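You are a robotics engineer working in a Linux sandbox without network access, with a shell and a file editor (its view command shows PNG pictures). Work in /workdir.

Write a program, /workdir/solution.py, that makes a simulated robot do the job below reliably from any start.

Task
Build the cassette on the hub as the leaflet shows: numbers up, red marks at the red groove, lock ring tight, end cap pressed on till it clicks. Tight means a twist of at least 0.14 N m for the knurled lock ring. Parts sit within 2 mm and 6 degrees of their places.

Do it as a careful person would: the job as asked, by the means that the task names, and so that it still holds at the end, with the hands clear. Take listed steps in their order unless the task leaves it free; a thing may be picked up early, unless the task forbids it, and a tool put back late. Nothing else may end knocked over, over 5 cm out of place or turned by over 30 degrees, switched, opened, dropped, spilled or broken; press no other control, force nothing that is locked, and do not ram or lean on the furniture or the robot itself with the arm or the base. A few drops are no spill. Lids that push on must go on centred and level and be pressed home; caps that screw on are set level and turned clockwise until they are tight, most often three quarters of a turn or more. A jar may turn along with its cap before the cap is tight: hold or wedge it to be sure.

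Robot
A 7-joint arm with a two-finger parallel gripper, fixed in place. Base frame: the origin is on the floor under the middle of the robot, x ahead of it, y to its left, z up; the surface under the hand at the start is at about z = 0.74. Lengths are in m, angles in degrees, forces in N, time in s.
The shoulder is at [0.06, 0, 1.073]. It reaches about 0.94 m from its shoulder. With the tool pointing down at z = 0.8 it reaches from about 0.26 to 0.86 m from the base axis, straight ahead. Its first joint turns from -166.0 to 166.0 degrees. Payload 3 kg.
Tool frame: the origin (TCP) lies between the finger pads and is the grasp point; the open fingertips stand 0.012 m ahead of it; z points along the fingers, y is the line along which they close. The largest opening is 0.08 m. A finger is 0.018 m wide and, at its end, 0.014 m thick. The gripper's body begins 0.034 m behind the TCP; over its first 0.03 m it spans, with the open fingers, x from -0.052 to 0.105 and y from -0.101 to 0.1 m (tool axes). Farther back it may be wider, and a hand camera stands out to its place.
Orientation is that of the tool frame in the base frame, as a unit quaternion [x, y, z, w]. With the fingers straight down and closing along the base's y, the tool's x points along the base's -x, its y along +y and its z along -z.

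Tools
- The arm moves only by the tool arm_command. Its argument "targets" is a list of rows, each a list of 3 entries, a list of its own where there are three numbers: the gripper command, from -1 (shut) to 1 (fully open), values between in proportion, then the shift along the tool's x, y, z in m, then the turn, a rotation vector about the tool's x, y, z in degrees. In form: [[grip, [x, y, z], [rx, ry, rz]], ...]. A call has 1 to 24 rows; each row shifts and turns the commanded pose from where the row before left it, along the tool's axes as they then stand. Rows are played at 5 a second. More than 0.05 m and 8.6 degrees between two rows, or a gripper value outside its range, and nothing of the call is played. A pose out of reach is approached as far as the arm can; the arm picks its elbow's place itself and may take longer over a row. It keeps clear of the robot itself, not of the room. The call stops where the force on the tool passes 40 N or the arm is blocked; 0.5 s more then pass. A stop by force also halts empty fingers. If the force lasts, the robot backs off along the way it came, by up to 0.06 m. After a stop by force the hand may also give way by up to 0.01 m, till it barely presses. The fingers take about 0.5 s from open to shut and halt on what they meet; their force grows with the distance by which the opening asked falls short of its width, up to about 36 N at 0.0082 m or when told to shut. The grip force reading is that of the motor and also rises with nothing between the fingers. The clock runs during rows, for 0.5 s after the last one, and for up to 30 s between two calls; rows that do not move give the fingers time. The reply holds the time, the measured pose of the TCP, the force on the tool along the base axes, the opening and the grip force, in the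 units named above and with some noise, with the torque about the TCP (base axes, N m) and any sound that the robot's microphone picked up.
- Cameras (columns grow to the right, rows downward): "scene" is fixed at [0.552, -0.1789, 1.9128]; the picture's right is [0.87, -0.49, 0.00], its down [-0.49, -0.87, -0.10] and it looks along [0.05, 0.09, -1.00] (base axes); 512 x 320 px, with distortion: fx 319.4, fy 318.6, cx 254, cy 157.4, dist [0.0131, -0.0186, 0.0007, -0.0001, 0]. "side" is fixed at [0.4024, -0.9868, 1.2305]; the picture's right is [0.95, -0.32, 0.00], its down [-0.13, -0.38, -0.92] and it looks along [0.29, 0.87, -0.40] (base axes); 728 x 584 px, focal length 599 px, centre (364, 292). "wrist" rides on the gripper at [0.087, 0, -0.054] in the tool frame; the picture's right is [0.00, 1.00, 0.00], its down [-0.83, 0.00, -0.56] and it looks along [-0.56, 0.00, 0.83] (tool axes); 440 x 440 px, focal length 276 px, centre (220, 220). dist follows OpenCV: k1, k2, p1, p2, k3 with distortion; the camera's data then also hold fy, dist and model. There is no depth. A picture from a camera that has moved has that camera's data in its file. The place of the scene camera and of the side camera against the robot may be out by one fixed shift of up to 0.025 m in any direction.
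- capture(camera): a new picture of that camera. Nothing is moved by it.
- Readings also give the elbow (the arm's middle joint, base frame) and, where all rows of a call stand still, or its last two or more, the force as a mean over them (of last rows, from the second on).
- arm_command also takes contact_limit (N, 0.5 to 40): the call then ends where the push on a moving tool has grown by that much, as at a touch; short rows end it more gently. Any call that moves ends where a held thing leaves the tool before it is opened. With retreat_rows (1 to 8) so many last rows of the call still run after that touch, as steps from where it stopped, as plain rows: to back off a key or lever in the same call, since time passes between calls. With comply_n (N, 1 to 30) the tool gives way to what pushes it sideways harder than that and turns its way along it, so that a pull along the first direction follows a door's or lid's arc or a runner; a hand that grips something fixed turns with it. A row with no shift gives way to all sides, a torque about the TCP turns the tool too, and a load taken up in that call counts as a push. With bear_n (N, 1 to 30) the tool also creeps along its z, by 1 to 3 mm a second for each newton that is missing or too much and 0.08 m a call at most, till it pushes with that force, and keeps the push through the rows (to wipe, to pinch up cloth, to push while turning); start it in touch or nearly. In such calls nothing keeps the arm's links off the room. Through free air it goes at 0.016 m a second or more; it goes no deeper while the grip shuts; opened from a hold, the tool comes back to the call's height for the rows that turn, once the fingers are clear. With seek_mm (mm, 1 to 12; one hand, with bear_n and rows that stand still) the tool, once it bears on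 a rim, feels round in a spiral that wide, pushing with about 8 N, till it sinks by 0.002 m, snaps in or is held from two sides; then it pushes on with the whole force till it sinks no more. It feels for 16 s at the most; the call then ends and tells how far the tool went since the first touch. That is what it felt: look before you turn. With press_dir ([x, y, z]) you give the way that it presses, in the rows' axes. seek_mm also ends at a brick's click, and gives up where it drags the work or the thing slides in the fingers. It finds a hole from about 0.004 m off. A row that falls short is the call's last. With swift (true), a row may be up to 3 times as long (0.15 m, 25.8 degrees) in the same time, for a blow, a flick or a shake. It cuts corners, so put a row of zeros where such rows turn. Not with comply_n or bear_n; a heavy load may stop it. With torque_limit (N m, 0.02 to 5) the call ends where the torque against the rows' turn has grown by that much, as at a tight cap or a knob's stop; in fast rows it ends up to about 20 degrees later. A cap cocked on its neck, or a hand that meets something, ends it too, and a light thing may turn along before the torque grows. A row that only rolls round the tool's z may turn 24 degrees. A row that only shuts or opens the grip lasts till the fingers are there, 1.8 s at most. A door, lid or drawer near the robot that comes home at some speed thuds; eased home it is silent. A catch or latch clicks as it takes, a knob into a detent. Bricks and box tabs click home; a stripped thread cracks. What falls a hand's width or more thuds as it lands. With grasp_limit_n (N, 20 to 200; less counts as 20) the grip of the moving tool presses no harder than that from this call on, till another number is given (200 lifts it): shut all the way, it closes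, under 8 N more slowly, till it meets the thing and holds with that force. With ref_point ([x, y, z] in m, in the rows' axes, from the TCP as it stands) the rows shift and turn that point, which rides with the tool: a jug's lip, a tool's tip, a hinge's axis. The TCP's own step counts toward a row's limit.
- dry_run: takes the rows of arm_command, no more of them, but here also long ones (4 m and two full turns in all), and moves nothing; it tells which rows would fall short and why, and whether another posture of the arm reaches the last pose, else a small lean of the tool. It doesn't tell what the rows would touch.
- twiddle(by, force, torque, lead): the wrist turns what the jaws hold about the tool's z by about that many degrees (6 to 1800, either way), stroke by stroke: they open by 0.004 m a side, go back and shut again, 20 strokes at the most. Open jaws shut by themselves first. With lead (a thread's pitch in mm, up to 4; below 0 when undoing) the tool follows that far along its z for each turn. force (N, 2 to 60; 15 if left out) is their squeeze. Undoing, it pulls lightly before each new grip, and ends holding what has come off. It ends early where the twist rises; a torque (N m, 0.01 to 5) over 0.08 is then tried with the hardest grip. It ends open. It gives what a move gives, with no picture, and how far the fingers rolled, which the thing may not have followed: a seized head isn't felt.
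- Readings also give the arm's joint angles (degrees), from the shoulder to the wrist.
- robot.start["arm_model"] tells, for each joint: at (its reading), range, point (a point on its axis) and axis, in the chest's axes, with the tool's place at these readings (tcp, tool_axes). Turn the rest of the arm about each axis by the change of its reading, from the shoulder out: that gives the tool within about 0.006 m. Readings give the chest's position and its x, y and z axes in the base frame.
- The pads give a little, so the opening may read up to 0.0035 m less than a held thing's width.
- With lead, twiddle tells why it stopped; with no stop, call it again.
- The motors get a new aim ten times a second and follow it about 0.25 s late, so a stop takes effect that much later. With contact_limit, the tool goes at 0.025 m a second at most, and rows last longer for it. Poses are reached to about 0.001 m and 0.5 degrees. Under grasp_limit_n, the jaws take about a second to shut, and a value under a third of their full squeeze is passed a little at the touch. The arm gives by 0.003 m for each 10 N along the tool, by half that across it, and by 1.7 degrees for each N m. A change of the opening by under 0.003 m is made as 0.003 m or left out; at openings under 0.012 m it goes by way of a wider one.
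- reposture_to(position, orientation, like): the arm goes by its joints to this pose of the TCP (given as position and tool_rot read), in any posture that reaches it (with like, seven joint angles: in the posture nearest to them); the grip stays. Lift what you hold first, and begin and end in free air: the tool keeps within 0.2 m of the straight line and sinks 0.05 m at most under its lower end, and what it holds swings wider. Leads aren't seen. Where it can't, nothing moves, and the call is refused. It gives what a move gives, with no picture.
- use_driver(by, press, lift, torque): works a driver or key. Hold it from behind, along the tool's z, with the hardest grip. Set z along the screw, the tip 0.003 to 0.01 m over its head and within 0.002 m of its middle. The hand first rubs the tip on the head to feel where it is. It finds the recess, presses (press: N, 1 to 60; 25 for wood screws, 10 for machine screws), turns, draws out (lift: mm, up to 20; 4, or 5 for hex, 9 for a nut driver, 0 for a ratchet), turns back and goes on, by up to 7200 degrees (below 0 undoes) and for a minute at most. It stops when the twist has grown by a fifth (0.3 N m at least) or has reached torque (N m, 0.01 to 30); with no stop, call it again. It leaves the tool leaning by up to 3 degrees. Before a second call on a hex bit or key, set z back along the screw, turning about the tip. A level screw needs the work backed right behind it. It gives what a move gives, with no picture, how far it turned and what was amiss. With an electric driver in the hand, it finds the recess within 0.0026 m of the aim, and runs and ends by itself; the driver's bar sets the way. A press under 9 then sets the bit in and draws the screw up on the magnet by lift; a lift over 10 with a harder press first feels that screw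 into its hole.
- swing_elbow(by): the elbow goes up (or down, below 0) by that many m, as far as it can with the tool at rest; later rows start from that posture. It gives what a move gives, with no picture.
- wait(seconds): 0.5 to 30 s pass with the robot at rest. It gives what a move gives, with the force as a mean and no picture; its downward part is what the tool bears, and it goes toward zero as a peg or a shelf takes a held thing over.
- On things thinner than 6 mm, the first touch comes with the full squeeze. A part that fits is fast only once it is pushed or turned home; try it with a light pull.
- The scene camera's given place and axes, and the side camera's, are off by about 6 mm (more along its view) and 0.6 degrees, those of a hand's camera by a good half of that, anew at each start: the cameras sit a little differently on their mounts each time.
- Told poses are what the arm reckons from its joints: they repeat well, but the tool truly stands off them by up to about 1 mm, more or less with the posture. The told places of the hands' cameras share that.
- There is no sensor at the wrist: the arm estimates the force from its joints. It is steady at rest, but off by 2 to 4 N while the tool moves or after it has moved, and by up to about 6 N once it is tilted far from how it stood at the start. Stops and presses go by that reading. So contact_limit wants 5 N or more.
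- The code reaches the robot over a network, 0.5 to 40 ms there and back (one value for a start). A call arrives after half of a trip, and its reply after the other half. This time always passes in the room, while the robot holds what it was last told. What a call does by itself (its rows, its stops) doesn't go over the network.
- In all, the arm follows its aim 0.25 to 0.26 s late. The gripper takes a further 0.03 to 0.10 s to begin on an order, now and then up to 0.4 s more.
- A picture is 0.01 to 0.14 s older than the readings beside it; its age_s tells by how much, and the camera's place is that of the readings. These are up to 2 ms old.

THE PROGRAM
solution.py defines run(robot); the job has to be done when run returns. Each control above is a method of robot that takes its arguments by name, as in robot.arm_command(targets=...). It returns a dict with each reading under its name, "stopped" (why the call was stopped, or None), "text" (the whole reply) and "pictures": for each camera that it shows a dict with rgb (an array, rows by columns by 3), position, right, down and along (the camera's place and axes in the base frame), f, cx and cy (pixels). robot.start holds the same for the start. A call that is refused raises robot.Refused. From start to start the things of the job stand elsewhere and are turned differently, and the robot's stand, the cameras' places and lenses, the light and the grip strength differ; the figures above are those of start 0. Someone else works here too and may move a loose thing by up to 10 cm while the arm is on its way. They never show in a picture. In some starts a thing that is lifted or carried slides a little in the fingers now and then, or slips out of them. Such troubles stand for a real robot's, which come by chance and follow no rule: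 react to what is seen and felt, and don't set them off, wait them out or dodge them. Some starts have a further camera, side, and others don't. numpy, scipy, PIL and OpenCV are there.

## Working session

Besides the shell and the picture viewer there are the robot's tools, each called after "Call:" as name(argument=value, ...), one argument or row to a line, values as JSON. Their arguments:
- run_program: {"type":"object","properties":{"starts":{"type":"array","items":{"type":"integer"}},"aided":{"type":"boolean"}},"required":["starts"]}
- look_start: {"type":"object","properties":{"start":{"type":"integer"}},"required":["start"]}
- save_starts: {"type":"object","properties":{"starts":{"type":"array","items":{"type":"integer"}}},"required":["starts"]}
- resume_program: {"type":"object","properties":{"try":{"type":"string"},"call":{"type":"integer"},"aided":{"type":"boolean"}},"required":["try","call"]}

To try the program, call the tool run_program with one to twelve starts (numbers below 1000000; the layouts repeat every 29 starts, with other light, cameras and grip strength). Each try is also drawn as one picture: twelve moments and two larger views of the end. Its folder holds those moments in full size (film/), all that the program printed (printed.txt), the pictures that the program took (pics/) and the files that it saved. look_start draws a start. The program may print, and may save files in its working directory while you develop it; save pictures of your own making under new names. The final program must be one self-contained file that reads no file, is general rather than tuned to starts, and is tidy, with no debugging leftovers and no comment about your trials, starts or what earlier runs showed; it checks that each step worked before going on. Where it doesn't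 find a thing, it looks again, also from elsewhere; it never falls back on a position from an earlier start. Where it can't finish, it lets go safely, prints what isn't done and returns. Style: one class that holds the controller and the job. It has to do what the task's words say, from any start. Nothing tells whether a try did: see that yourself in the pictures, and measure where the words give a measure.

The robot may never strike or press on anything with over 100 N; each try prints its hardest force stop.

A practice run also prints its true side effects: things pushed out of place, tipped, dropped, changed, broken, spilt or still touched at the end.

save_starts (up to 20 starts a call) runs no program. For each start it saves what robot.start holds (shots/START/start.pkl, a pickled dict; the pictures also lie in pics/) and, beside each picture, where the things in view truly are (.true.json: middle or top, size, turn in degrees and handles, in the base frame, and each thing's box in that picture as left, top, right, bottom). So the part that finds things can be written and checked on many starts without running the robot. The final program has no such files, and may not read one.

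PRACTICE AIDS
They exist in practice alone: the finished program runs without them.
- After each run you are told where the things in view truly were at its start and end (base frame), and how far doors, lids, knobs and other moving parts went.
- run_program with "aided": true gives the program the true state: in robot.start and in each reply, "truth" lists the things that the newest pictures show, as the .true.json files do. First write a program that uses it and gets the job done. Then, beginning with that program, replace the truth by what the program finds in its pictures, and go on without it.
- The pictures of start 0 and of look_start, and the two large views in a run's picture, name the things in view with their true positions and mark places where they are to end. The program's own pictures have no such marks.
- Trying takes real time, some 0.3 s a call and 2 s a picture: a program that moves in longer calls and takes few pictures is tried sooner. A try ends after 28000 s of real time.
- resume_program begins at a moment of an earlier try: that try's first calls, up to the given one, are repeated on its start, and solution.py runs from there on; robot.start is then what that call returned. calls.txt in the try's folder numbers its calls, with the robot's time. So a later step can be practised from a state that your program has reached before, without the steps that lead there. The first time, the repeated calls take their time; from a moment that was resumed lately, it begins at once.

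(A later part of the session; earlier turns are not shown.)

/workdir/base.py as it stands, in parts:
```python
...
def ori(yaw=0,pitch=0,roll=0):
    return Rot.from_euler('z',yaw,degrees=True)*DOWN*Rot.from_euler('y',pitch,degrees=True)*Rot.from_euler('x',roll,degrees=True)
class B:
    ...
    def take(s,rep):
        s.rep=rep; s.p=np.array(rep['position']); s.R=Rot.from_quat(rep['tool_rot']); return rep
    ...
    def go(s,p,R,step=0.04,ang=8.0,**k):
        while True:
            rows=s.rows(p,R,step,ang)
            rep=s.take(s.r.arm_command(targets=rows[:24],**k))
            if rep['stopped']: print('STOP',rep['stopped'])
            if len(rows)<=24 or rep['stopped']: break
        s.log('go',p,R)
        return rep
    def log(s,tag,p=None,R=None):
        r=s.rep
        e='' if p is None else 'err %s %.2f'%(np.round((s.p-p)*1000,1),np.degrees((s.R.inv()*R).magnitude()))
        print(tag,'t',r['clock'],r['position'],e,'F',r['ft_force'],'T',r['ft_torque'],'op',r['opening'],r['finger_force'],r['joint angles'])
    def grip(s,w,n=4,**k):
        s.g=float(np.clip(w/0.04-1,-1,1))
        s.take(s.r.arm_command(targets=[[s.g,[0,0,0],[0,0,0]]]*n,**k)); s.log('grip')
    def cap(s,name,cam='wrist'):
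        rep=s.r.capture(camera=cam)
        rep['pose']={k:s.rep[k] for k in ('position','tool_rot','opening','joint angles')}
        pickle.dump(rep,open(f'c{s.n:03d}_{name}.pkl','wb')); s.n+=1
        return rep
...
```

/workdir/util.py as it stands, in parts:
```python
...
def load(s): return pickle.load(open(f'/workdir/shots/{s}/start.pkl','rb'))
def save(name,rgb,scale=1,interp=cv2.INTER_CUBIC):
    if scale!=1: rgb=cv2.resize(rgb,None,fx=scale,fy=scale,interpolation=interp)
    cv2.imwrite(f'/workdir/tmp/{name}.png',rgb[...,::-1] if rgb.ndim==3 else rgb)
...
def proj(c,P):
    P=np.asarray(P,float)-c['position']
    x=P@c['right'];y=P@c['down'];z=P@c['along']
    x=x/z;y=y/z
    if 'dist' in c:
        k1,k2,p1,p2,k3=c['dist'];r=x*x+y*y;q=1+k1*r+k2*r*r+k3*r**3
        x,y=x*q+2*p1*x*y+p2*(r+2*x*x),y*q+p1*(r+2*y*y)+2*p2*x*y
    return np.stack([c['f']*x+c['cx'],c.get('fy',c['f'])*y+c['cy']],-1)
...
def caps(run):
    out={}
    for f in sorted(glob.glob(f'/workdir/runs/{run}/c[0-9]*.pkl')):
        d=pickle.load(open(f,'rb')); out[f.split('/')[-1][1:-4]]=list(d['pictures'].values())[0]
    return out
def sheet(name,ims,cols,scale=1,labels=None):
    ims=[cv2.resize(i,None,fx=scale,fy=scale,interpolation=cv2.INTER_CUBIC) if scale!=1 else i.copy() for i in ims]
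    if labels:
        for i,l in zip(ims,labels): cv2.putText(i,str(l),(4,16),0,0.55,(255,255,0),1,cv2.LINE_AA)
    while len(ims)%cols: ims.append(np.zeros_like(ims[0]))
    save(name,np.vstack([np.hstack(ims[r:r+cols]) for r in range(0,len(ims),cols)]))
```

View /workdir/tmp/a.png

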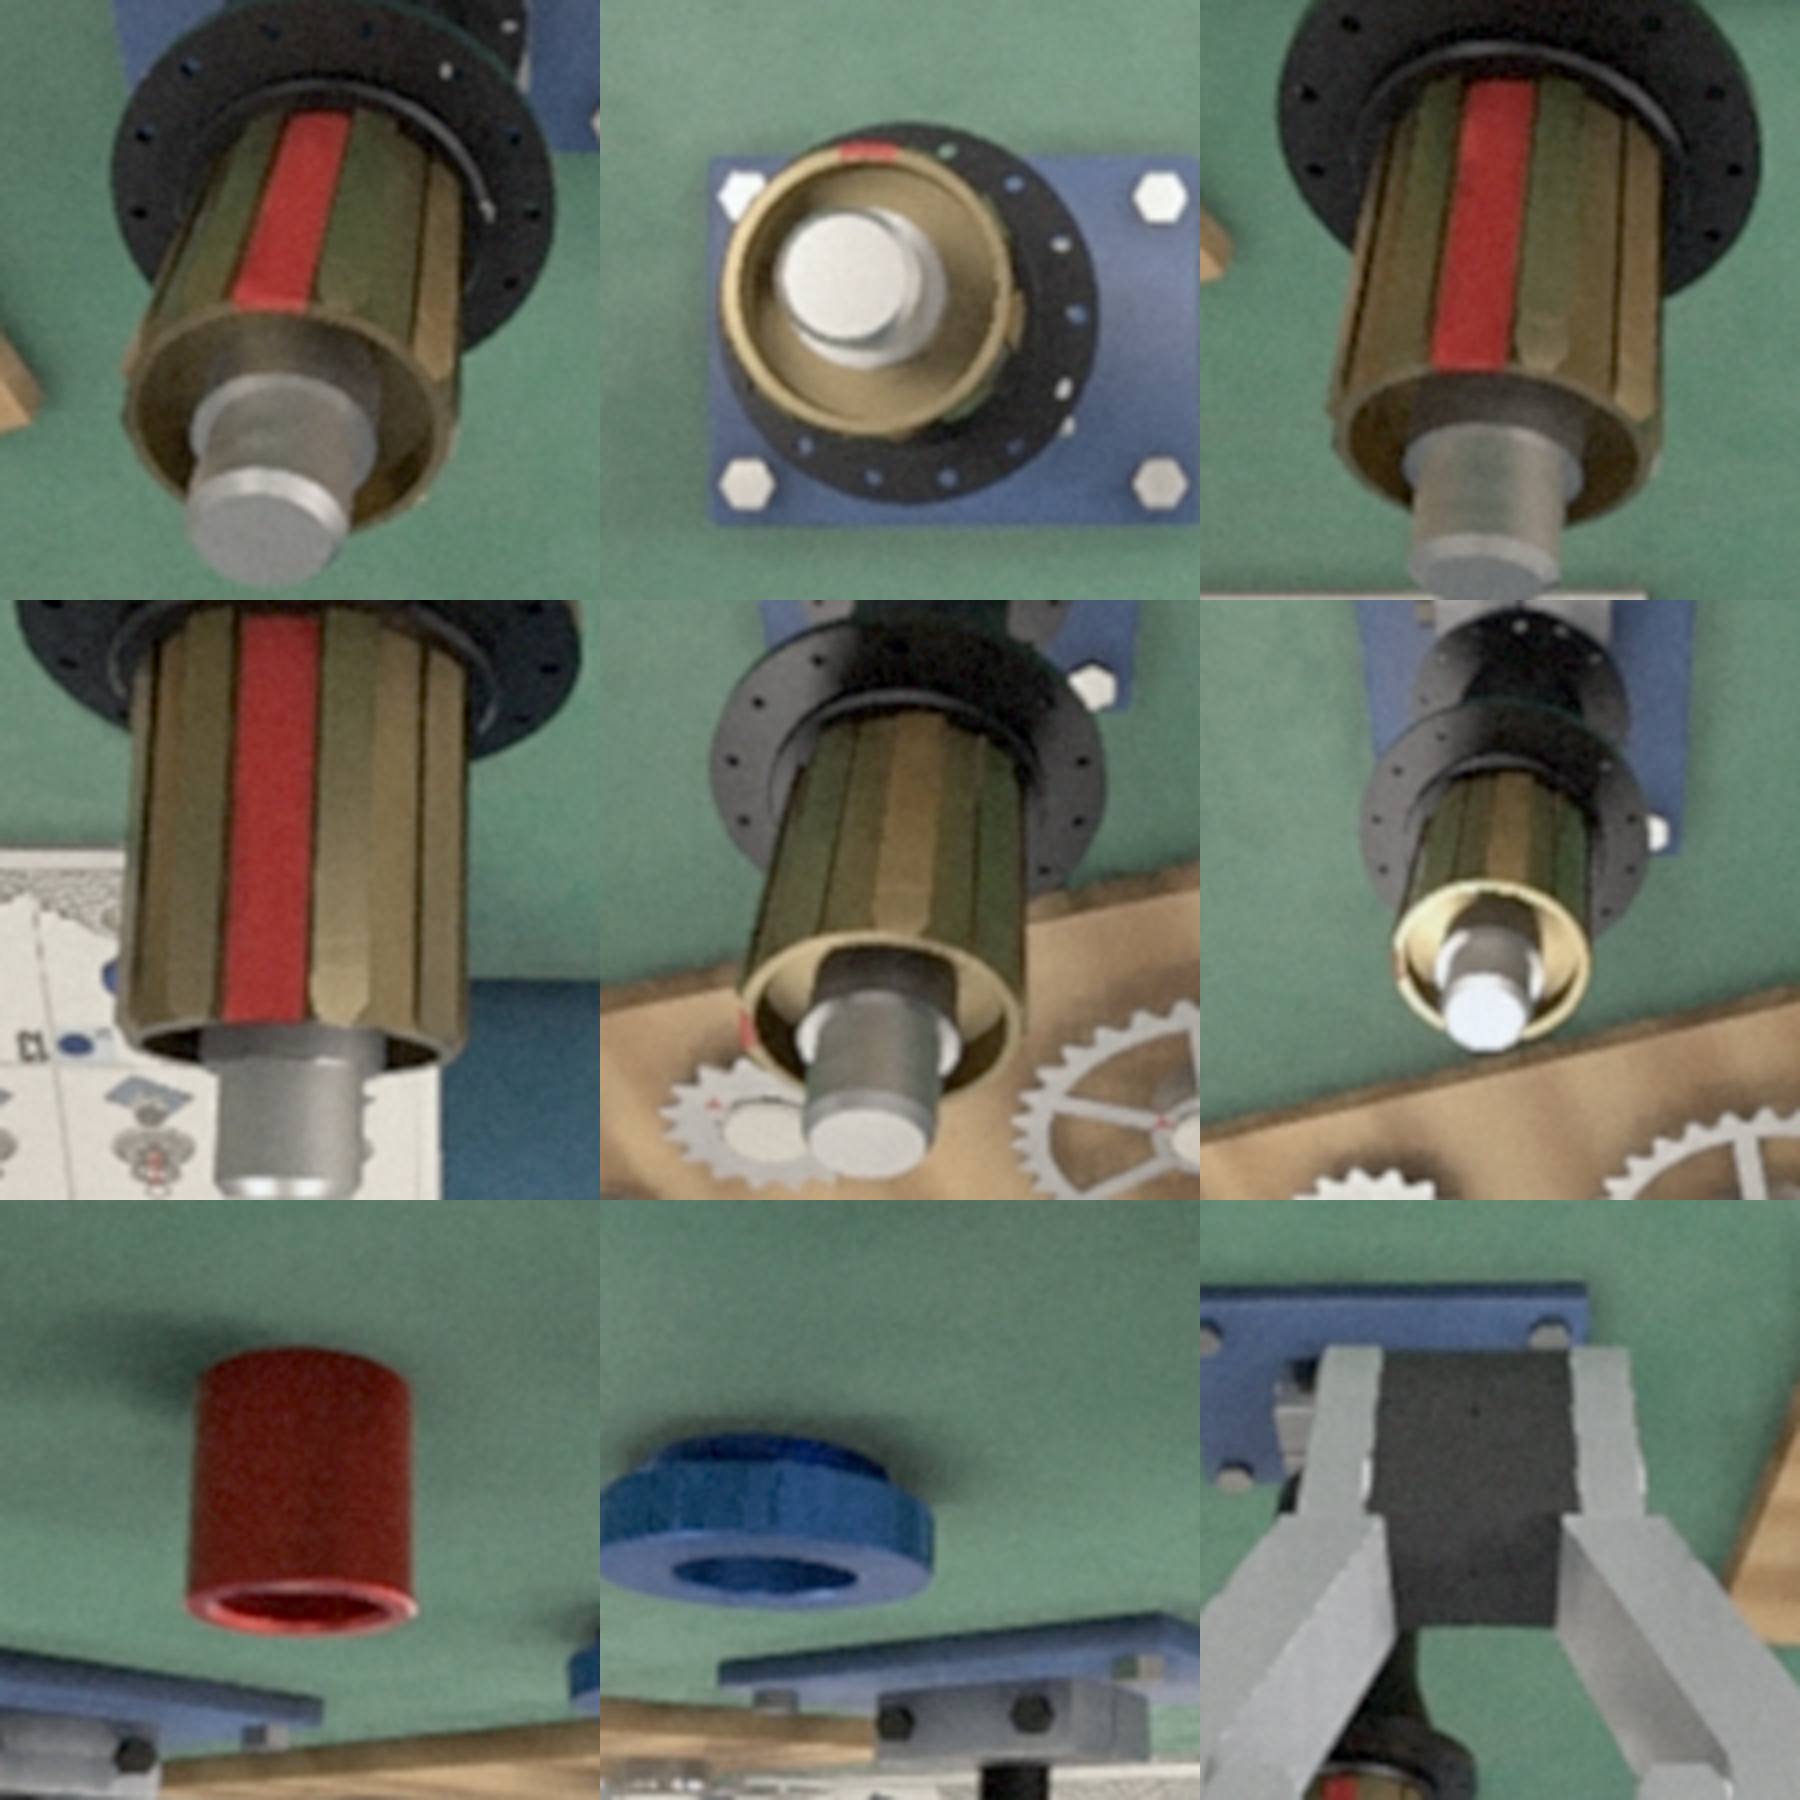

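```bash
cd /workdir; python3 -c "
from util import *
from scipy.spatial.transform import Rotation as Rot
for f in sorted(glob.glob('runs/004_start0/c0*.pkl')):
    d=pickle.load(open(f,'rb'));c=d['pictures']['wrist'];p=d['pose']
    R=Rot.from_quat(p['tool_rot']).as_matrix()
    print(f[-16:],R.T@(c['position']-p['position'])*1e3,R.T@c['along'],R.T@c['right'],c['age_s'])
"
python3 - <<'E'
import sys; sys.path.insert(0,'/workdir')
from util import *
from scipy.ndimage import map_coordinates
C=caps('003_start0')
# mean tooth profile of the 32T and 16T
ims=[]
for k,c0,N,ph in [('010_32',(0.681+0.0013,-0.313-0.0042),32,162),('014_16',(0.538+0.0022,-0.309-0.0035),16,142)]:
    c=C[k]; pr=0.0127/2/np.sin(np.pi/N)
    g=np.arange(-120,120)*0.00006
    X,Y=np.meshgrid(g,g)
    best=None
    def tiles(cx,cy,p):
        T=[]
        for i in range(N):
            a=np.radians(p)+2*np.pi*i/N
            P=np.stack([cx+(pr-0.002-Y)*np.cos(a)-X*np.sin(a),cy+(pr-0.002-Y)*np.sin(a)+X*np.cos(a),0*X+0.766],-1)
            uv=proj(c,P).astype(np.float32); T.append(cv2.remap(c['rgb'],uv[...,0],uv[...,1],cv2.INTER_CUBIC).astype(np.float32))
        T=np.array(T); return T
    from scipy.optimize import minimize
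    def cost(x):
        T=tiles(c0[0]+x[0]*1e-3,c0[1]+x[1]*1e-3,ph+x[2]); s=T[...,2]/T[...,0]; return s.var(0).mean()
    r=minimize(cost,[0,0,0],method='Nelder-Mead',options=dict(initial_simplex=np.vstack([np.zeros(3),np.eye(3)*.5]),maxfev=70)); print(r.x)
    T=tiles(c0[0]+r.x[0]*1e-3,c0[1]+r.x[1]*1e-3,ph+r.x[2]).mean(0).clip(0,255).astype(np.uint8)
    T=cv2.resize(T,None,fx=3,fy=3)
    for j in range(-7,8):
        q=int(360+j*50); T[q,::4]=(255,255,0) if j else (255,0,0); T[::4,q]=(255,255,0) if j else (255,0,0)
    ims.append(T)
sheet('a',ims,2)
E
```

```text
/c000_hubyaw.pkl [ 85.9  -0.3 -54.3] [-0.5617 -0.0001  0.8273] [0.0002 1.     0.0002] 0.14
/c001_hubyaw.pkl [ 85.6423  -0.3588 -54.2169] [-0.5613  0.0004  0.8276] [0.0017 1.     0.0007] 0.113
/c002_hubyaw.pkl [ 86.4218   0.7212 -54.2215] [-0.5625  0.      0.8268] [-0.0007  1.     -0.0006] 0.129
/c003_hubyaw.pkl [ 86.7068   0.5162 -54.2703] [-0.5626  0.001   0.8268] [0.0027 1.     0.0004] 0.112
/c004_hubyaw.pkl [ 86.7617  -0.4128 -54.1274] [-0.5632 -0.0001  0.8263] [-0.0012  1.     -0.0007] 0.114
/c005_hubyaw.pkl [ 86.8936  -0.6413 -54.1855] [-0.5626 -0.0005  0.8267] [0.0004 1.     0.0008] 0.116
/c006_hubyaw.pkl [ 87.1474   0.0452 -54.5119] [-0.5617 -0.0006  0.8273] [-0.0016  1.     -0.0003] 0.108
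/c007_hubyaw.pkl [ 87.226    0.4133 -54.278 ] [-0.5621 -0.0006  0.827 ] [-0.0004  1.      0.0004] 0.133
0/c008_hubhi.pkl [ 86.9507  -0.814  -54.4544] [-0.5624  0.0015  0.8269] [ 0.0011  1.     -0.0011] 0.132
0/c009_hubhi.pkl [ 85.9279  -0.4814 -54.3878] [-0.5616  0.0012  0.8275] [0.0024 1.     0.0002] 0.109
0/c010_hubhi.pkl [ 86.2247   0.7545 -54.1208] [-0.5632  0.0003  0.8263] [0.0018 1.     0.0007] 0.119
011_hubpitch.pkl [ 86.4685  -0.4899 -54.6077] [-0.562   0.0001  0.8272] [0.0006 1.     0.0003] 0.111
012_hubpitch.pkl [ 86.1973   0.312  -54.7022] [-0.5632 -0.0011  0.8264] [-0.0003  1.      0.0012] 0.125
013_hubpitch.pkl [ 85.8423  -0.2237 -53.6219] [-0.5616 -0.0013  0.8274] [-0.0005  1.      0.0012] 0.131
014_hubpitch.pkl [ 85.7464  -0.0022 -53.8525] [-0.5613  0.0007  0.8277] [ 0.0004  1.     -0.0006] 0.134
c015_hubroll.pkl [ 85.924   -0.0477 -54.5117] [-0.5602  0.0013  0.8282] [ 0.0016  1.     -0.0005] 0.135
c016_hubroll.pkl [ 85.8705  -0.7794 -54.2312] [-0.5615  0.0012  0.8275] [ 0.0016  1.     -0.0004] 0.109
t0/c017_open.pkl [ 85.5742  -0.3465 -54.417 ] [-0.5615  0.0017  0.8274] [ 0.0002  1.     -0.0019] 0.108
c018_fingers.pkl [ 85.6735  -0.3376 -54.5188] [-0.5605 -0.0001  0.8282] [0.0001 1.     0.0002] 0.136
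c019_fingers.pkl [ 85.6735  -0.3376 -54.5188] [-0.5605 -0.0001  0.8282] [0.0001 1.     0.0002] 0.118
c020_fingers.pkl [ 85.6735  -0.3376 -54.5188] [-0.5605 -0.0001  0.8281] [0.0001 1.     0.0002] 0.124
art0/c021_20.pkl [ 85.2539  -0.4359 -54.5154] [-0.5631  0.0004  0.8263] [0.001  1.     0.0003] 0.139
art0/c022_26.pkl [ 85.9672   1.3094 -53.9802] [-0.5626  0.0005  0.8268] [ 0.      1.     -0.0007] 0.12
art0/c023_16.pkl [ 86.3185  -0.4103 -54.1576] [-0.5625 -0.0002  0.8269] [0.0011 1.     0.0011] 0.113
art0/c024_16.pkl [ 86.0486   0.6027 -54.4459] [-0.5624 -0.0003  0.8269] [0.     1.     0.0003] 0.133
art0/c025_16.pkl [ 86.0021  -0.084  -54.2   ] [-0.5619  0.      0.8272] [0.0004 1.     0.0002] 0.11
art0/c026_16.pkl [ 87.2084  -0.5925 -54.6075] [-0.5623  0.0008  0.8269] [0.0025 1.     0.0008] 0.12
rt0/c027_cap.pkl [ 85.9739  -0.9404 -54.0226] [-0.5619  0.0003  0.8271] [ 0.0004  1.     -0.0002] 0.113
t0/c028_ring.pkl [ 85.2729   0.2316 -54.1444] [-0.5605  0.0036  0.8281] [ 0.0026  1.     -0.0024] 0.13
[-0.3065 -0.1654  0.896 ]
[-0.0476 -0.2806  0.5289]
```

View /workdir/tmp/a.png

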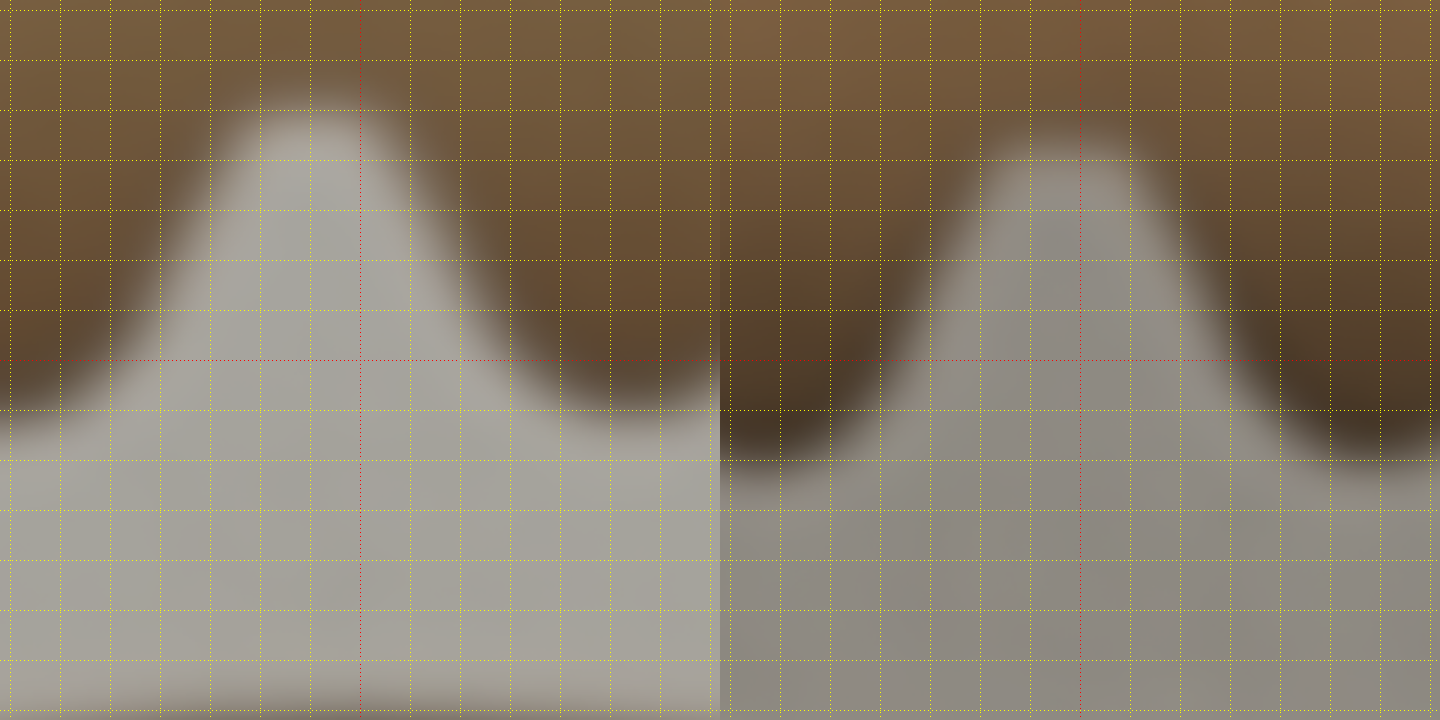

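```bash
cd /workdir; cat > fit0.py <<'E'
from util import *
from scipy.optimize import least_squares
from scipy.spatial.transform import Rotation as Rot
from scipy.ndimage import map_coordinates
MOUNT_P=np.array([0.0866,0,-0.0542]); MOUNT_R=np.array([[0,1,0],[-0.8268,0,-0.5624],[-0.5624,0,0.8268]]).T
class View:
    def __init__(s,c,pose=None):
        s.rgb=c['rgb']; M=np.array([c['right'],c['down'],c['along']]).T
        u,_,v=np.linalg.svd(M); s.M0=u@v; s.p0=np.array(c['position']); s.f=c['f']; s.c=np.array([c['cx'],c['cy']])
        if pose is not None: s.p1=np.array(pose['position'])+s.M0@MOUNT_R.T@MOUNT_P
        s.img=cv2.GaussianBlur(np.sqrt(s.rgb.astype(np.float32)),(0,0),0.7)
        s.cal(np.zeros(6))
    def cal(s,x,mix=0):
        p0=s.p0 if mix==0 else s.p0+mix*(s.p1-s.p0)
        s.p=p0+s.M0@x[:3]; s.M=s.M0@Rot.from_rotvec(x[3:6]).as_matrix(); return s
    def proj(s,P):
        q=(P-s.p)@s.M; return q[...,:2]/q[...,2:]*s.f+s.c
    def sample(s,uv):
        sh=uv.shape[:-1]; uv=uv.reshape(-1,sh[-1],2).astype(np.float32)
        return cv2.remap(s.img,uv[...,0],uv[...,1],cv2.INTER_CUBIC,borderMode=cv2.BORDER_REPLICATE).reshape(*sh,3)
    def edges(s,P,T,w):
        uv=s.proj(P); t=s.proj(P+T*1e-4)-uv; t/=np.linalg.norm(t,axis=1,keepdims=True)+1e-12; n=np.stack([t[:,1],-t[:,0]],1)
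        d=np.arange(-w-1,w+1.01,0.5)
        pr=s.sample(uv[:,None]+n[:,None]*d[None,:,None])
        g=np.linalg.norm(pr[:,2:]-pr[:,:-2],axis=2); d=d[1:-1]
        pk=(g[:,1:-1]>=g[:,2:])&(g[:,1:-1]>g[:,:-2])
        sc=g[:,1:-1]*pk*np.exp(-0.5*(d[1:-1]/w)**2); k=sc.argmax(1)+1; i=np.arange(len(k))
        a,b,c=g[i,k-1],g[i,k],g[i,k+1]
        off=d[k]+0.25*(a-c)/np.minimum(a-2*b+c,-1e-6)
        ok=(sc.max(1)>0.3)&(uv.min(1)>4)&(uv.max(1)<435)&~((uv[:,1]>300)&(abs(uv[:,0]-215)>95))
        return uv+n*np.where(ok,off,0)[:,None],n,ok*np.minimum(b/1.0,1)
def circle(r,z,n=60):
    a=np.linspace(0,2*np.pi,n,endpoint=False); return np.stack([r*np.cos(a),r*np.sin(a),0*a+z],1),np.stack([-np.sin(a),np.cos(a),0*a],1)
def rz(a): c,s=np.cos(a),np.sin(a); return np.array([[c,-s,0],[s,c,0],[0,0,1]])
def sprocket(N,tip=2.0,h=6.3,w1=1.75,w2=3.1,win=9.5,hub=21.8,sp=3.75):
    pr=6.35/np.sin(np.pi/N); R=pr+tip; P=[];T=[]
    for i in range(N):
        M=rz(2*np.pi*i/N)
        p=[[R,0,0],[R-1,w1,0],[R-1,-w1,0],[R-4,w2,0],[R-4,-w2,0]]; t=[[0,1,0],[-.91,.41,0],[.91,.41,0],[-.9,.44,0],[.9,.44,0]]
        P+=list(np.array(p)@M.T);T+=list(np.array(t)@M.T)
        M=rz(2*np.pi*(i+.5)/N); P.append(M@[R-h,0,0]);T.append(M@[0,1,0])
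    W=pr-win
    if N>=18:
        for i in range(6):
            M=rz(np.pi*i/3)
            for r in np.linspace(23.5,W-2,int((W-22)/4)+1):
                for sg in (1,-1): P.append(M@[r,sg*sp,0]);T.append(M@[-sg,0,0])
            for r,aa in ((hub,[22,30,38]),(W,np.linspace(14,46,6))):
                for a in aa:
                    Q=M@rz(np.radians(a)); P.append(Q@[r,0,0]);T.append(Q@[0,1,0])
    return np.array(P)*1e-3,np.array(T,float)
def draw(v,P,scale=3,col=(255,255,0)):
    im=cv2.resize(v.rgb,None,fx=scale,fy=scale,interpolation=cv2.INTER_CUBIC)
    for q in v.proj(P):
        if np.isfinite(q).all() and abs(q).max()<1e4: cv2.circle(im,tuple(np.round(((q+.5)*scale-.5)*4).astype(int)),3,col,-1,cv2.LINE_AA,2)
    return im
def views(run):
    out={}
    for f in sorted(glob.glob(f'/workdir/runs/{run}/c[0-9]*.pkl')):
        d=pickle.load(open(f,'rb'))
        if 'wrist' in d['pictures']: out[f.split('/')[-1][1:-4]]=View(d['pictures']['wrist'],d.get('pose'))
    return out
E
cat > ba2.py <<'E'
from fit0 import *
import sys
V=views('004_start0'); V3=views('003_start0')
parts={32:(0.681,-0.313,-108),29:(0.688,0.104,-45),26:(0.741,-0.457,-53),23:(0.542,0.102,-120),20:(0.624,-0.519,-13),18:(0.552,0.312,-65),16:(0.538,-0.309,-128)}
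Ns=list(parts)
obs=[]
for k,v in list(V.items()):
    for j,N in enumerate(Ns):
        p=np.array([*parts[N][:2],0.766]); uv=v.proj(p); d=(p-v.p)@v.M[:,2]
        if 0<d<0.36 and uv.min()>20 and uv.max()<420 and (v.p[2]-0.766)/np.linalg.norm(p-v.p)>0.4 and not (uv[1]>290 and abs(uv[0]-215)>90) and 'fingers' not in k: obs.append((k,v,j))
print([(k,Ns[j]) for k,v,j in obs])
for mix in (0,1):
    x=np.r_[np.array([4,-3,1,0,0,0])*1e-3,0.766,2.0,6.3,1.75,3.1,9.5,21.8,3.75,np.array([[*parts[N][:2],np.radians(parts[N][2]+270)] for N in Ns]).ravel()]
    x[:3]=[-0.004,0.003,0]
    x0=x.copy()
    def pts(x,j,cache):
        if j not in cache:
            P,T=sprocket(Ns[j],*x[7:14]); M=rz(x[16+3*j]); cache[j]=P@M.T+[x[14+3*j],x[15+3*j],x[6]],T@M.T
        return cache[j]
    # coarse: camera shift by edge score
    best=None
    for a in np.arange(-6,6.1,1):
        for b in np.arange(-6,6.1,1):
            x[:2]=a*1e-3,b*1e-3; sc=0;ca={}
            for k,v,j in obs:
                if k[:3] in('023','024','026','021'):
                    v.cal(x[:6],mix); sc+=v.edges(*pts(x,j,ca),1.5)[2].sum()
            if best is None or sc>best[0]: best=(sc,a,b)
    print(best); x[:2]=np.array(best[1:])*1e-3
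    for w in (3,3,2,2,1.5):
        ca={};E=[v.cal(x[:6],mix).edges(*pts(x,j,ca),w) for k,v,j in obs]
        def res(x):
            ca={}
            return np.concatenate([((v.cal(x[:6],mix).proj(pts(x,j,ca)[0])-e[0])*e[1]).sum(1)*e[2] for (k,v,j),e in zip(obs,E)]+[(x-x0)[14:]*10])
        r=least_squares(res,x,loss='cauchy',f_scale=0.4,x_scale='jac',max_nfev=6); x=r.x
    ww=np.concatenate([e[2] for e in E]); f=r.fun[:len(ww)]
    print('mix',mix,'cal',x[:3]*1e3,np.degrees(x[3:6]),'z',x[6],x[7:14],'cost',r.cost,np.median(abs(f[ww>0.5])))
    print((x-x0)[14:].reshape(-1,3)*[1e3,1e3,57.3])
    np.save(f'cal0_{mix}.npy',x[:6])
E
time python3 ba2.py
```

```text
[('000_hubyaw', 29), ('001_hubyaw', 32), ('002_hubyaw', 32), ('002_hubyaw', 16), ('004_hubyaw', 29), ('004_hubyaw', 23), ('005_hubyaw', 29), ('005_hubyaw', 23), ('006_hubyaw', 29), ('006_hubyaw', 23), ('007_hubyaw', 23), ('009_hubhi', 29), ('012_hubpitch', 29), ('015_hubroll', 29), ('015_hubroll', 23), ('016_hubroll', 32), ('016_hubroll', 16), ('021_20', 20), ('022_26', 26), ('023_16', 16), ('024_16', 16), ('025_16', 16), ('026_16', 16)]
(np.float32(245.39589), np.float64(3.0), np.float64(-3.0))
mix 0 cal [ 1.238  -2.9391  1.1406] [-0.4877  0.3774 -0.2176] z 0.7653820213908863 [ 2.3423  5.3606  1.9219  3.4931 10.1336 22.0672  3.7783] cost 275.5263307807723 0.3308008926530299
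[[ 1.774  -0.2161  0.1343]
 [-0.0498 -0.9364  2.8076]
 [ 1.2489  0.7574  0.0821]
 [ 0.363  -0.866  -3.9651]
 [ 2.1102 -2.7308  0.1682]
 [ 0.      0.      0.    ]
 [ 1.5733 -1.0684  0.243 ]]
(np.float32(319.10275), np.float64(2.0), np.float64(-2.0))
mix 1 cal [ 1.2996 -3.0256  1.4055] [-0.4447  0.386  -0.2591] z 0.7649603647010794 [ 2.2609  5.3695  1.9006  3.4568 10.1279 22.0311  3.7951] cost 284.2024108023429 0.345810732722859
[[ 1.0729  0.4318  0.2039]
 [-0.8197 -0.7997  2.7804]
 [ 0.1348  0.1423  0.0744]
 [-0.284  -0.7467 -3.8765]
 [ 1.105  -1.265   0.2284]
 [ 0.      0.      0.    ]
 [ 1.1425 -0.6358  0.3139]]
real	0m30.102s
user	0m34.752s
sys	0m0.270s
```

```bash
cd /workdir; sed -i 's|M=rz(2\*np.pi\*i/N)|M=rz(np.pi/2+2*np.pi*i/N)|; s|M=rz(2\*np.pi\*(i+.5)/N)|M=rz(np.pi/2+2*np.pi*(i+.5)/N)|' fit0.py
sed -i 's|^print(\[(k,Ns|obs+=[(k,V3[k],Ns.index(N)) for k,N in [("010_32",32),("017_29",29),("019_23",23),("021_18",18),("014_16",16)]]\nfor k,v in V3.items(): v.p1=v.p0\nprint([(k,Ns|' ba2.py
cat >> ba2.py <<'E'
    ca={}
    if mix==0: sheet('a',[draw(v.cal(x[:6],mix),pts(x,j,ca)[0])[450:1050,360:960] for k,v,j in obs[-11:]],3)
E
time python3 ba2.py
```

```text
[('000_hubyaw', 29), ('001_hubyaw', 32), ('002_hubyaw', 32), ('002_hubyaw', 16), ('004_hubyaw', 29), ('004_hubyaw', 23), ('005_hubyaw', 29), ('005_hubyaw', 23), ('006_hubyaw', 29), ('006_hubyaw', 23), ('007_hubyaw', 23), ('009_hubhi', 29), ('012_hubpitch', 29), ('015_hubroll', 29), ('015_hubroll', 23), ('016_hubroll', 32), ('016_hubroll', 16), ('021_20', 20), ('022_26', 26), ('023_16', 16), ('024_16', 16), ('025_16', 16), ('026_16', 16), ('010_32', 32), ('017_29', 29), ('019_23', 23), ('021_18', 18), ('014_16', 16)]
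(np.float32(384.08575), np.float64(3.0), np.float64(-3.0))
mix 0 cal [ 2.1499 -2.6076  0.8044] [-0.4611  0.201  -0.1065] z 0.7654640174775278 [ 2.345   5.4194  1.9124  3.4933  9.7828 22.0043  3.9299] cost 313.6904375128119 0.32518014559907327
[[  1.2056  -1.0878   0.1365]
 [  0.191   -0.8939  -0.1964]
 [  2.0425   0.3824  -0.152 ]
 [  0.6464  -0.296   -0.2873]
 [  2.6385  -2.672    0.0022]
 [ 20.8042 -11.0719   7.0633]
 [  1.7065  -0.735   -0.0007]]
(np.float32(496.0953), np.float64(2.0), np.float64(-2.0))Traceback (most recent call last):
  File "/workdir/ba2.py", line 37, in <module>
    r=least_squares(res,x,loss='cauchy',f_scale=0.4,x_scale='jac',max_nfev=6); x=r.x
    return func(*args, **kwargs)
    result = trf(vector_fun.fun, vector_fun.jac, x0, f0, J0, lb, ub, ftol, xtol,
                 gtol, max_nfev, x_scale, loss_function, tr_solver,
                 tr_options.copy(), verbose, callback=callback_wrapped)
    return trf_no_bounds(
        fun, jac, x0, f0, J0, ftol, xtol, gtol, max_nfev, x_scale,
        loss_function, tr_solver, tr_options, verbose, callback=callback)
    f_new = fun(x_new)
    self._update_fun()
    ~~~~~~~~~~~~~~~~^^
    self.f = self.fun_wrapped(xp_copy(self.x))
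             ~~~~~~~~~~~~~~~~^^^^^^^^^^^^^^^^^
    return np.atleast_1d(self.fun(x))
                         ~~~~~~~~^^^
    return self.f(x, *self.args, **self.kwargs)
           ~~~~~~^^^^^^^^^^^^^^^^^^^^^^^^^^^^^^
  File "/workdir/ba2.py", line 36, in res
    return np.concatenate([((v.cal(x[:6],mix).proj(pts(x,j,ca)[0])-e[0])*e[1]).sum(1)*e[2] for (k,v,j),e in zip(obs,E)]+[(x-x0)[14:]*10])
                             ~~~~~~~~~~~~~~~~~~~~~~~~~~~~~~~~~~~~~^~~~~
ValueError: operands could not be broadcast together with shapes (342,2) (354,2) 

real	0m19.219s
user	0m21.139s
sys	0m0.329s
```

View /workdir/tmp/a.png

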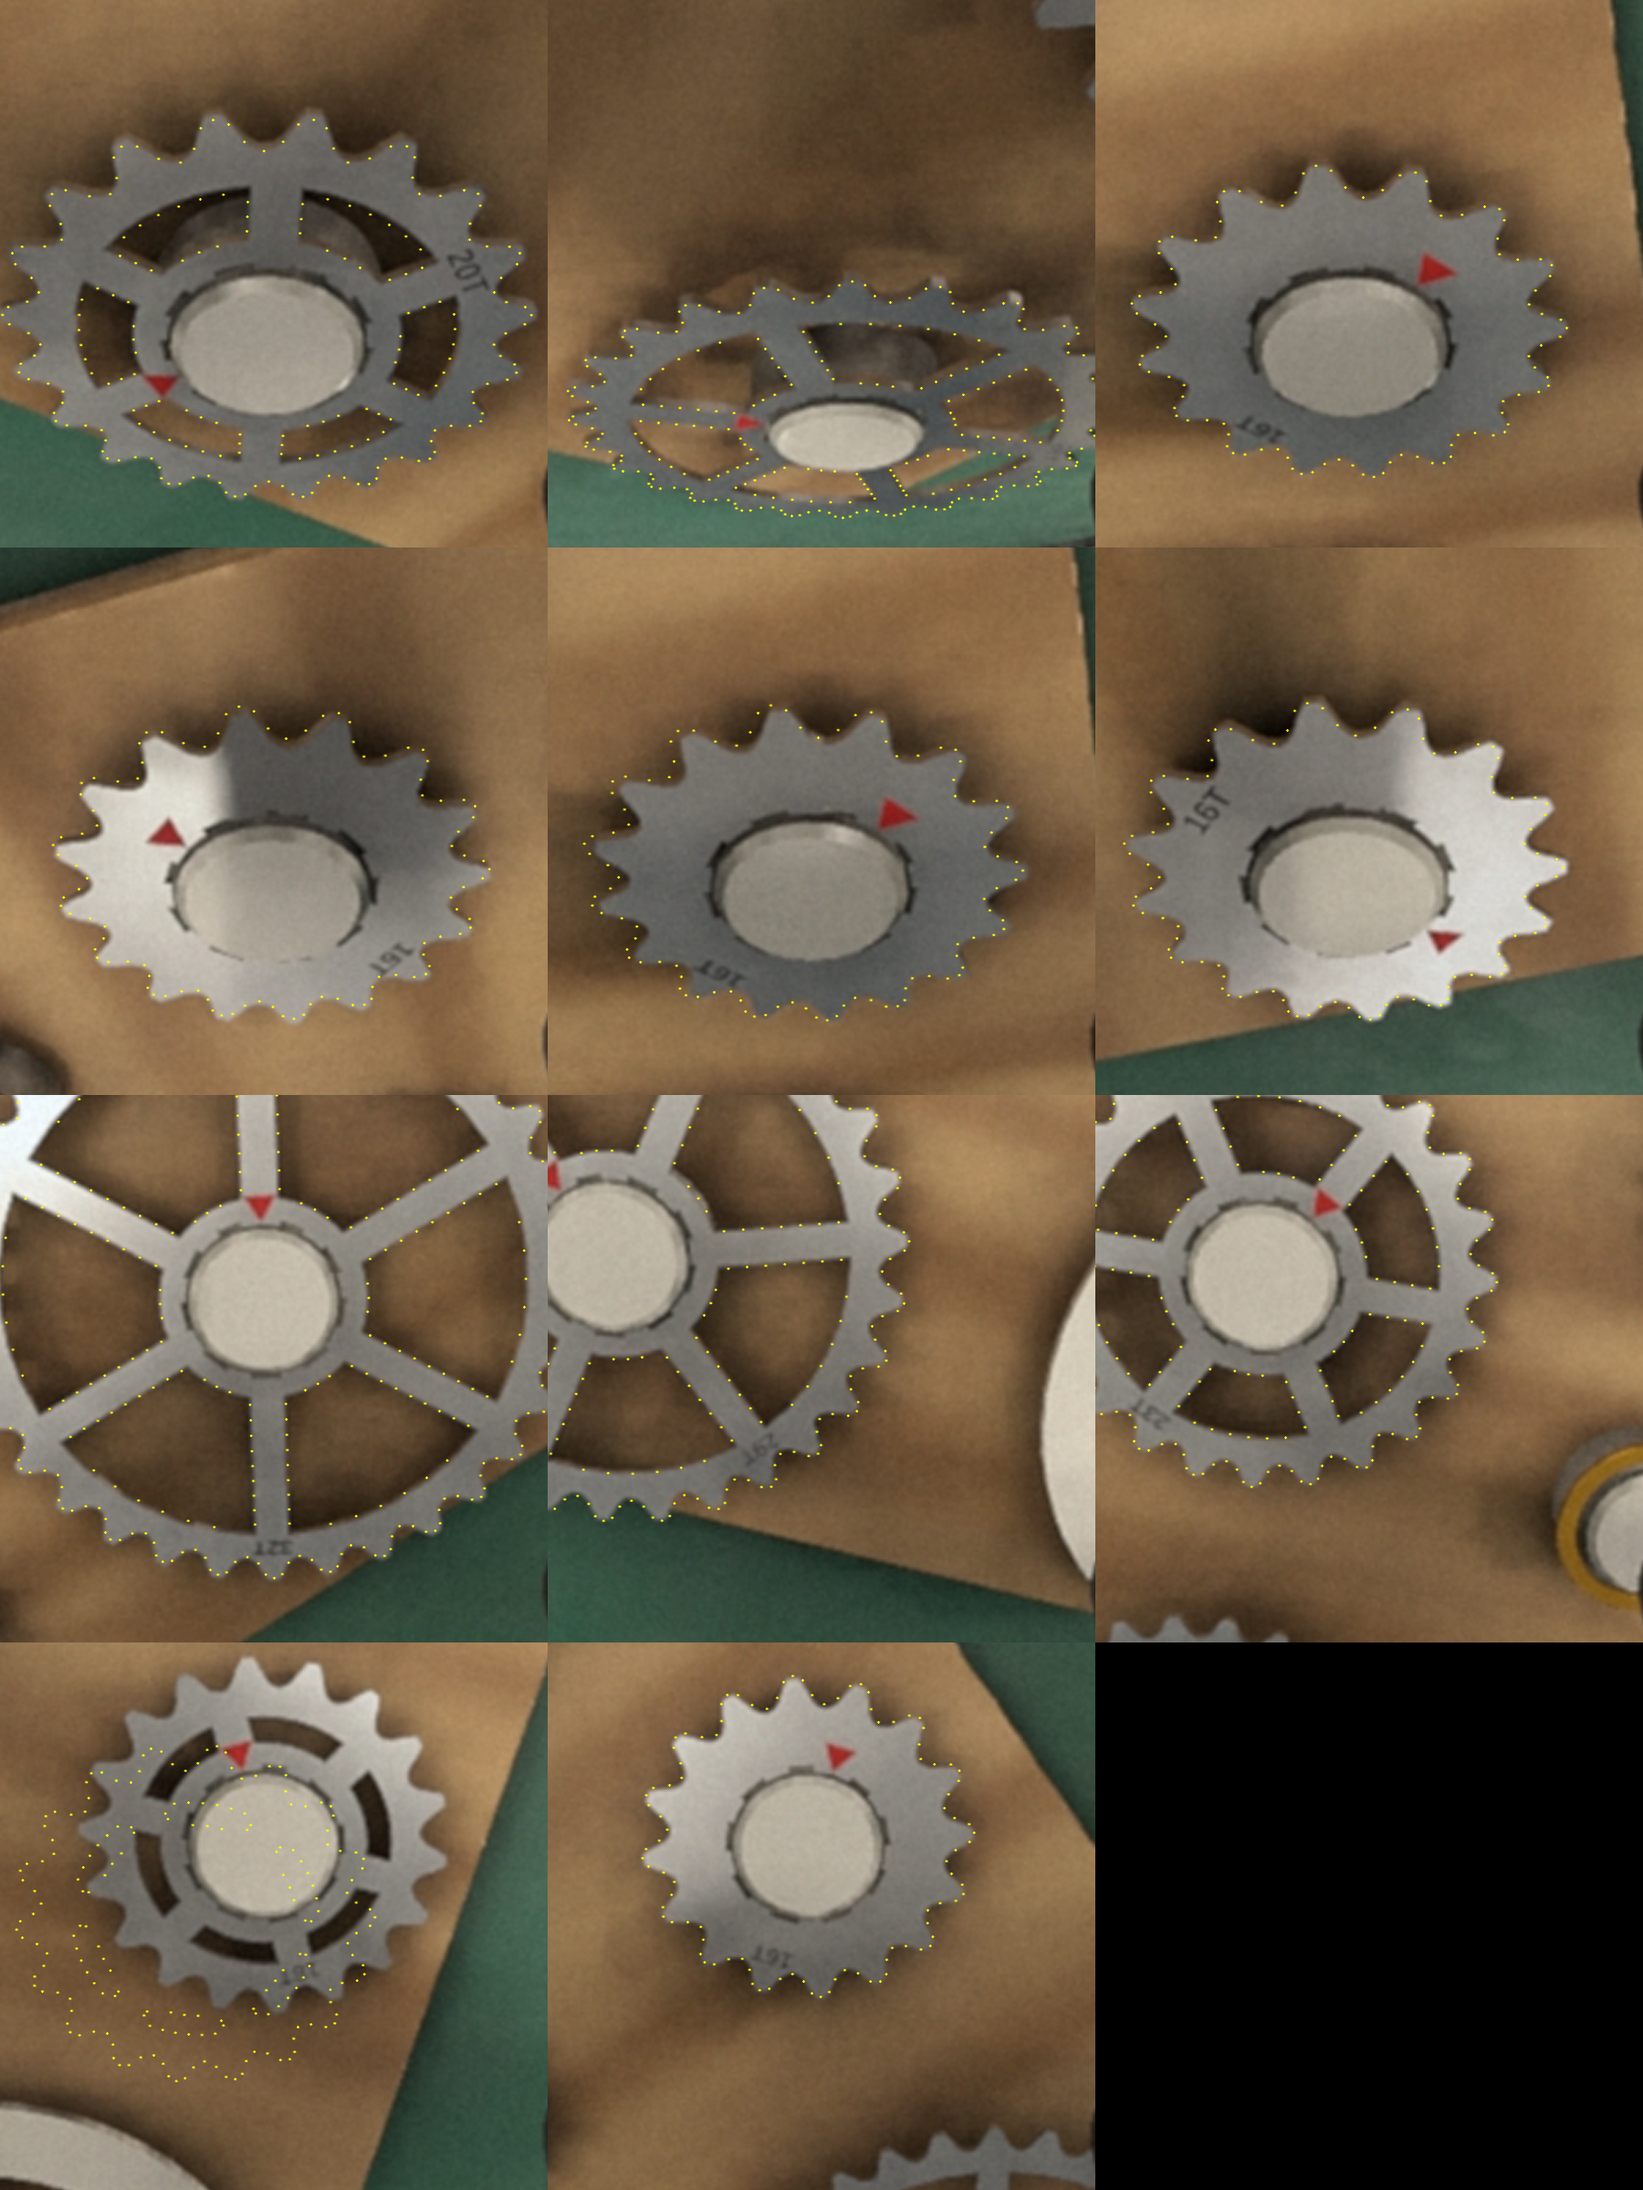

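```bash
cd /workdir; cat > base2.py <<'E'
import numpy as np, pickle, cv2
from scipy.optimize import least_squares
from scipy.spatial.transform import Rotation as Rot
E
sed -n '/^MOUNT_P/,/^def draw/p' fit0.py | head -n -1 | sed 's/tip=2.0,h=6.3,w1=1.75,w2=3.1,win=9.5,hub=21.8,sp=3.75/tip=2.1,h=5.6,w1=1.85,w2=3.35,win=9.7,hub=21.9,sp=3.8/' >> base2.py
sed -n '/^DOWN/,$p' base.py >> base2.py
cat >> base2.py <<'E'
    CAL=np.array([0.00215,-0.0026,0.0008,*np.radians([-0.46,0.2,-0.1])])
    def view(s,name):
        return View(s.cap(name)['pictures']['wrist']).cal(s.CAL)
    def fk(s,q):
        m=s.model; R=np.eye(3); t=np.zeros(3); ax=[];pt=[]
        for a,p,q0,qi in zip(np.array(m['axis']),np.array(m['point']),m['at'],q):
            a=a/np.linalg.norm(a); ax.append(R@a); pt.append(R@p+t)
            Q=Rot.from_rotvec(a*np.radians(qi-q0)).as_matrix(); t=t+R@(p-Q@p); R=R@Q
        P=R@np.array(m['tcp'])+t; ax=np.array(ax)
        return P+[0,0,1.073],R@np.array(m['tool_axes']).T,np.vstack([np.cross(ax,P-np.array(pt)).T,ax.T])
    def ik(s,p,R):
        az=np.degrees(np.arctan2(p[1],p[0]-0.06)); x=R.apply([-1,0,0]); yaw=(np.degrees(np.arctan2(x[1],x[0]))-az+135)%360-135
        q=np.array([az,25,0,105,0,50,-yaw])
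        for i in range(60):
            P,M,J=s.fk(q); e=np.r_[p-P,Rot.from_matrix(R.as_matrix()@M.T).as_rotvec()]
            J[:,2]=0; dq=np.degrees(J.T@np.linalg.solve(J@J.T+1e-4*np.eye(6),e)); q=q+dq*min(1,15/abs(dq).max())
        return q,np.linalg.norm(e)
    def rep_to(s,p,R):
        q,e=s.ik(np.array(p),R)
        s.take(s.r.reposture_to(position=list(map(float,p)),orientation=R.as_quat().tolist(),like=q.tolist())); s.log('repost %s %.4f'%(q.round(),e),np.array(p),R)
    def move(s,p,R,step=0.04,**k):
        # from the commanded pose
        p=np.array(p,float)
        return s.go(p,R,step,**k)
    def fine(s,p,R,n=2):
        for i in range(n): s.go(np.array(p),R)
def fit_flat(v,model,x,free_z=False):
    P,T=model; x=np.array(x,float)
    def pts(x): M=rz(x[3]); return P@M.T+x[:3],T@M.T
    best=None
    for a in np.arange(-3,3.1,1.):
        for b in np.arange(-3,3.1,1.):
            y=x+[a*1e-3,b*1e-3,0,0]; sc=v.edges(*pts(y),1.5)[2].sum()
            if best is None or sc>best[0]: best=sc,y
    x=best[1]; z0=x[2]
    for w in (3,2,1.5):
        e=v.edges(*pts(x),w)
        x=least_squares(lambda x:np.r_[((v.proj(pts(x)[0])-e[0])*e[1]).sum(1)*e[2],(x[2]-z0)*(300 if free_z else 1e5)],x,loss='cauchy',f_scale=0.4,x_scale=[1e-3,1e-3,1e-3,0.02]).x
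    print('fit',x[:3].round(4),np.degrees(x[3]).round(1),round(e[2].mean(),2))
    return x
E
cat base2.py > solution.py; cat >> solution.py <<'E'
def run(robot):
    b=B(robot); b.model=robot.start['arm_model']
    b.rep_to([0.54,-0.25,1.0],ori(0))
    print(b.rep['text'])
    for N,xy,yaw,angs in [(16,(0.539,-0.310),142,range(-40,1,5)),(18,(0.552,0.312),205,range(0,35,5))]:
        b.go([*xy,1.0],ori(0)); b.go([*xy,0.80],ori(0))
        x=fit_flat(b.view(str(N)),sprocket(N),[*xy,0.766,np.radians(yaw)])
        for a in angs:
            b.fine([x[0],x[1],0.771],ori(a),1)
            b.grip(0,6,grasp_limit_n=20); print('N',N,'rel',round(a+90-np.degrees(x[3]),1),'open',b.rep['opening'],b.rep['finger_force'])
            if a==angs[0]: b.cap('g')
            b.grip(0.08)
        b.grip(0,6,grasp_limit_n=200); b.go([x[0],x[1],0.82],ori(a),step=0.01); b.cap('held'); b.cap('held','side')
        b.go([x[0],x[1],0.772],ori(a),step=0.01); b.grip(0.08)
        b.go([*xy,0.80],ori(0)); x=fit_flat(b.view(str(N)),sprocket(N),x)
        b.go([*xy,1.0],ori(0))
E
```

```text
(no output)
```

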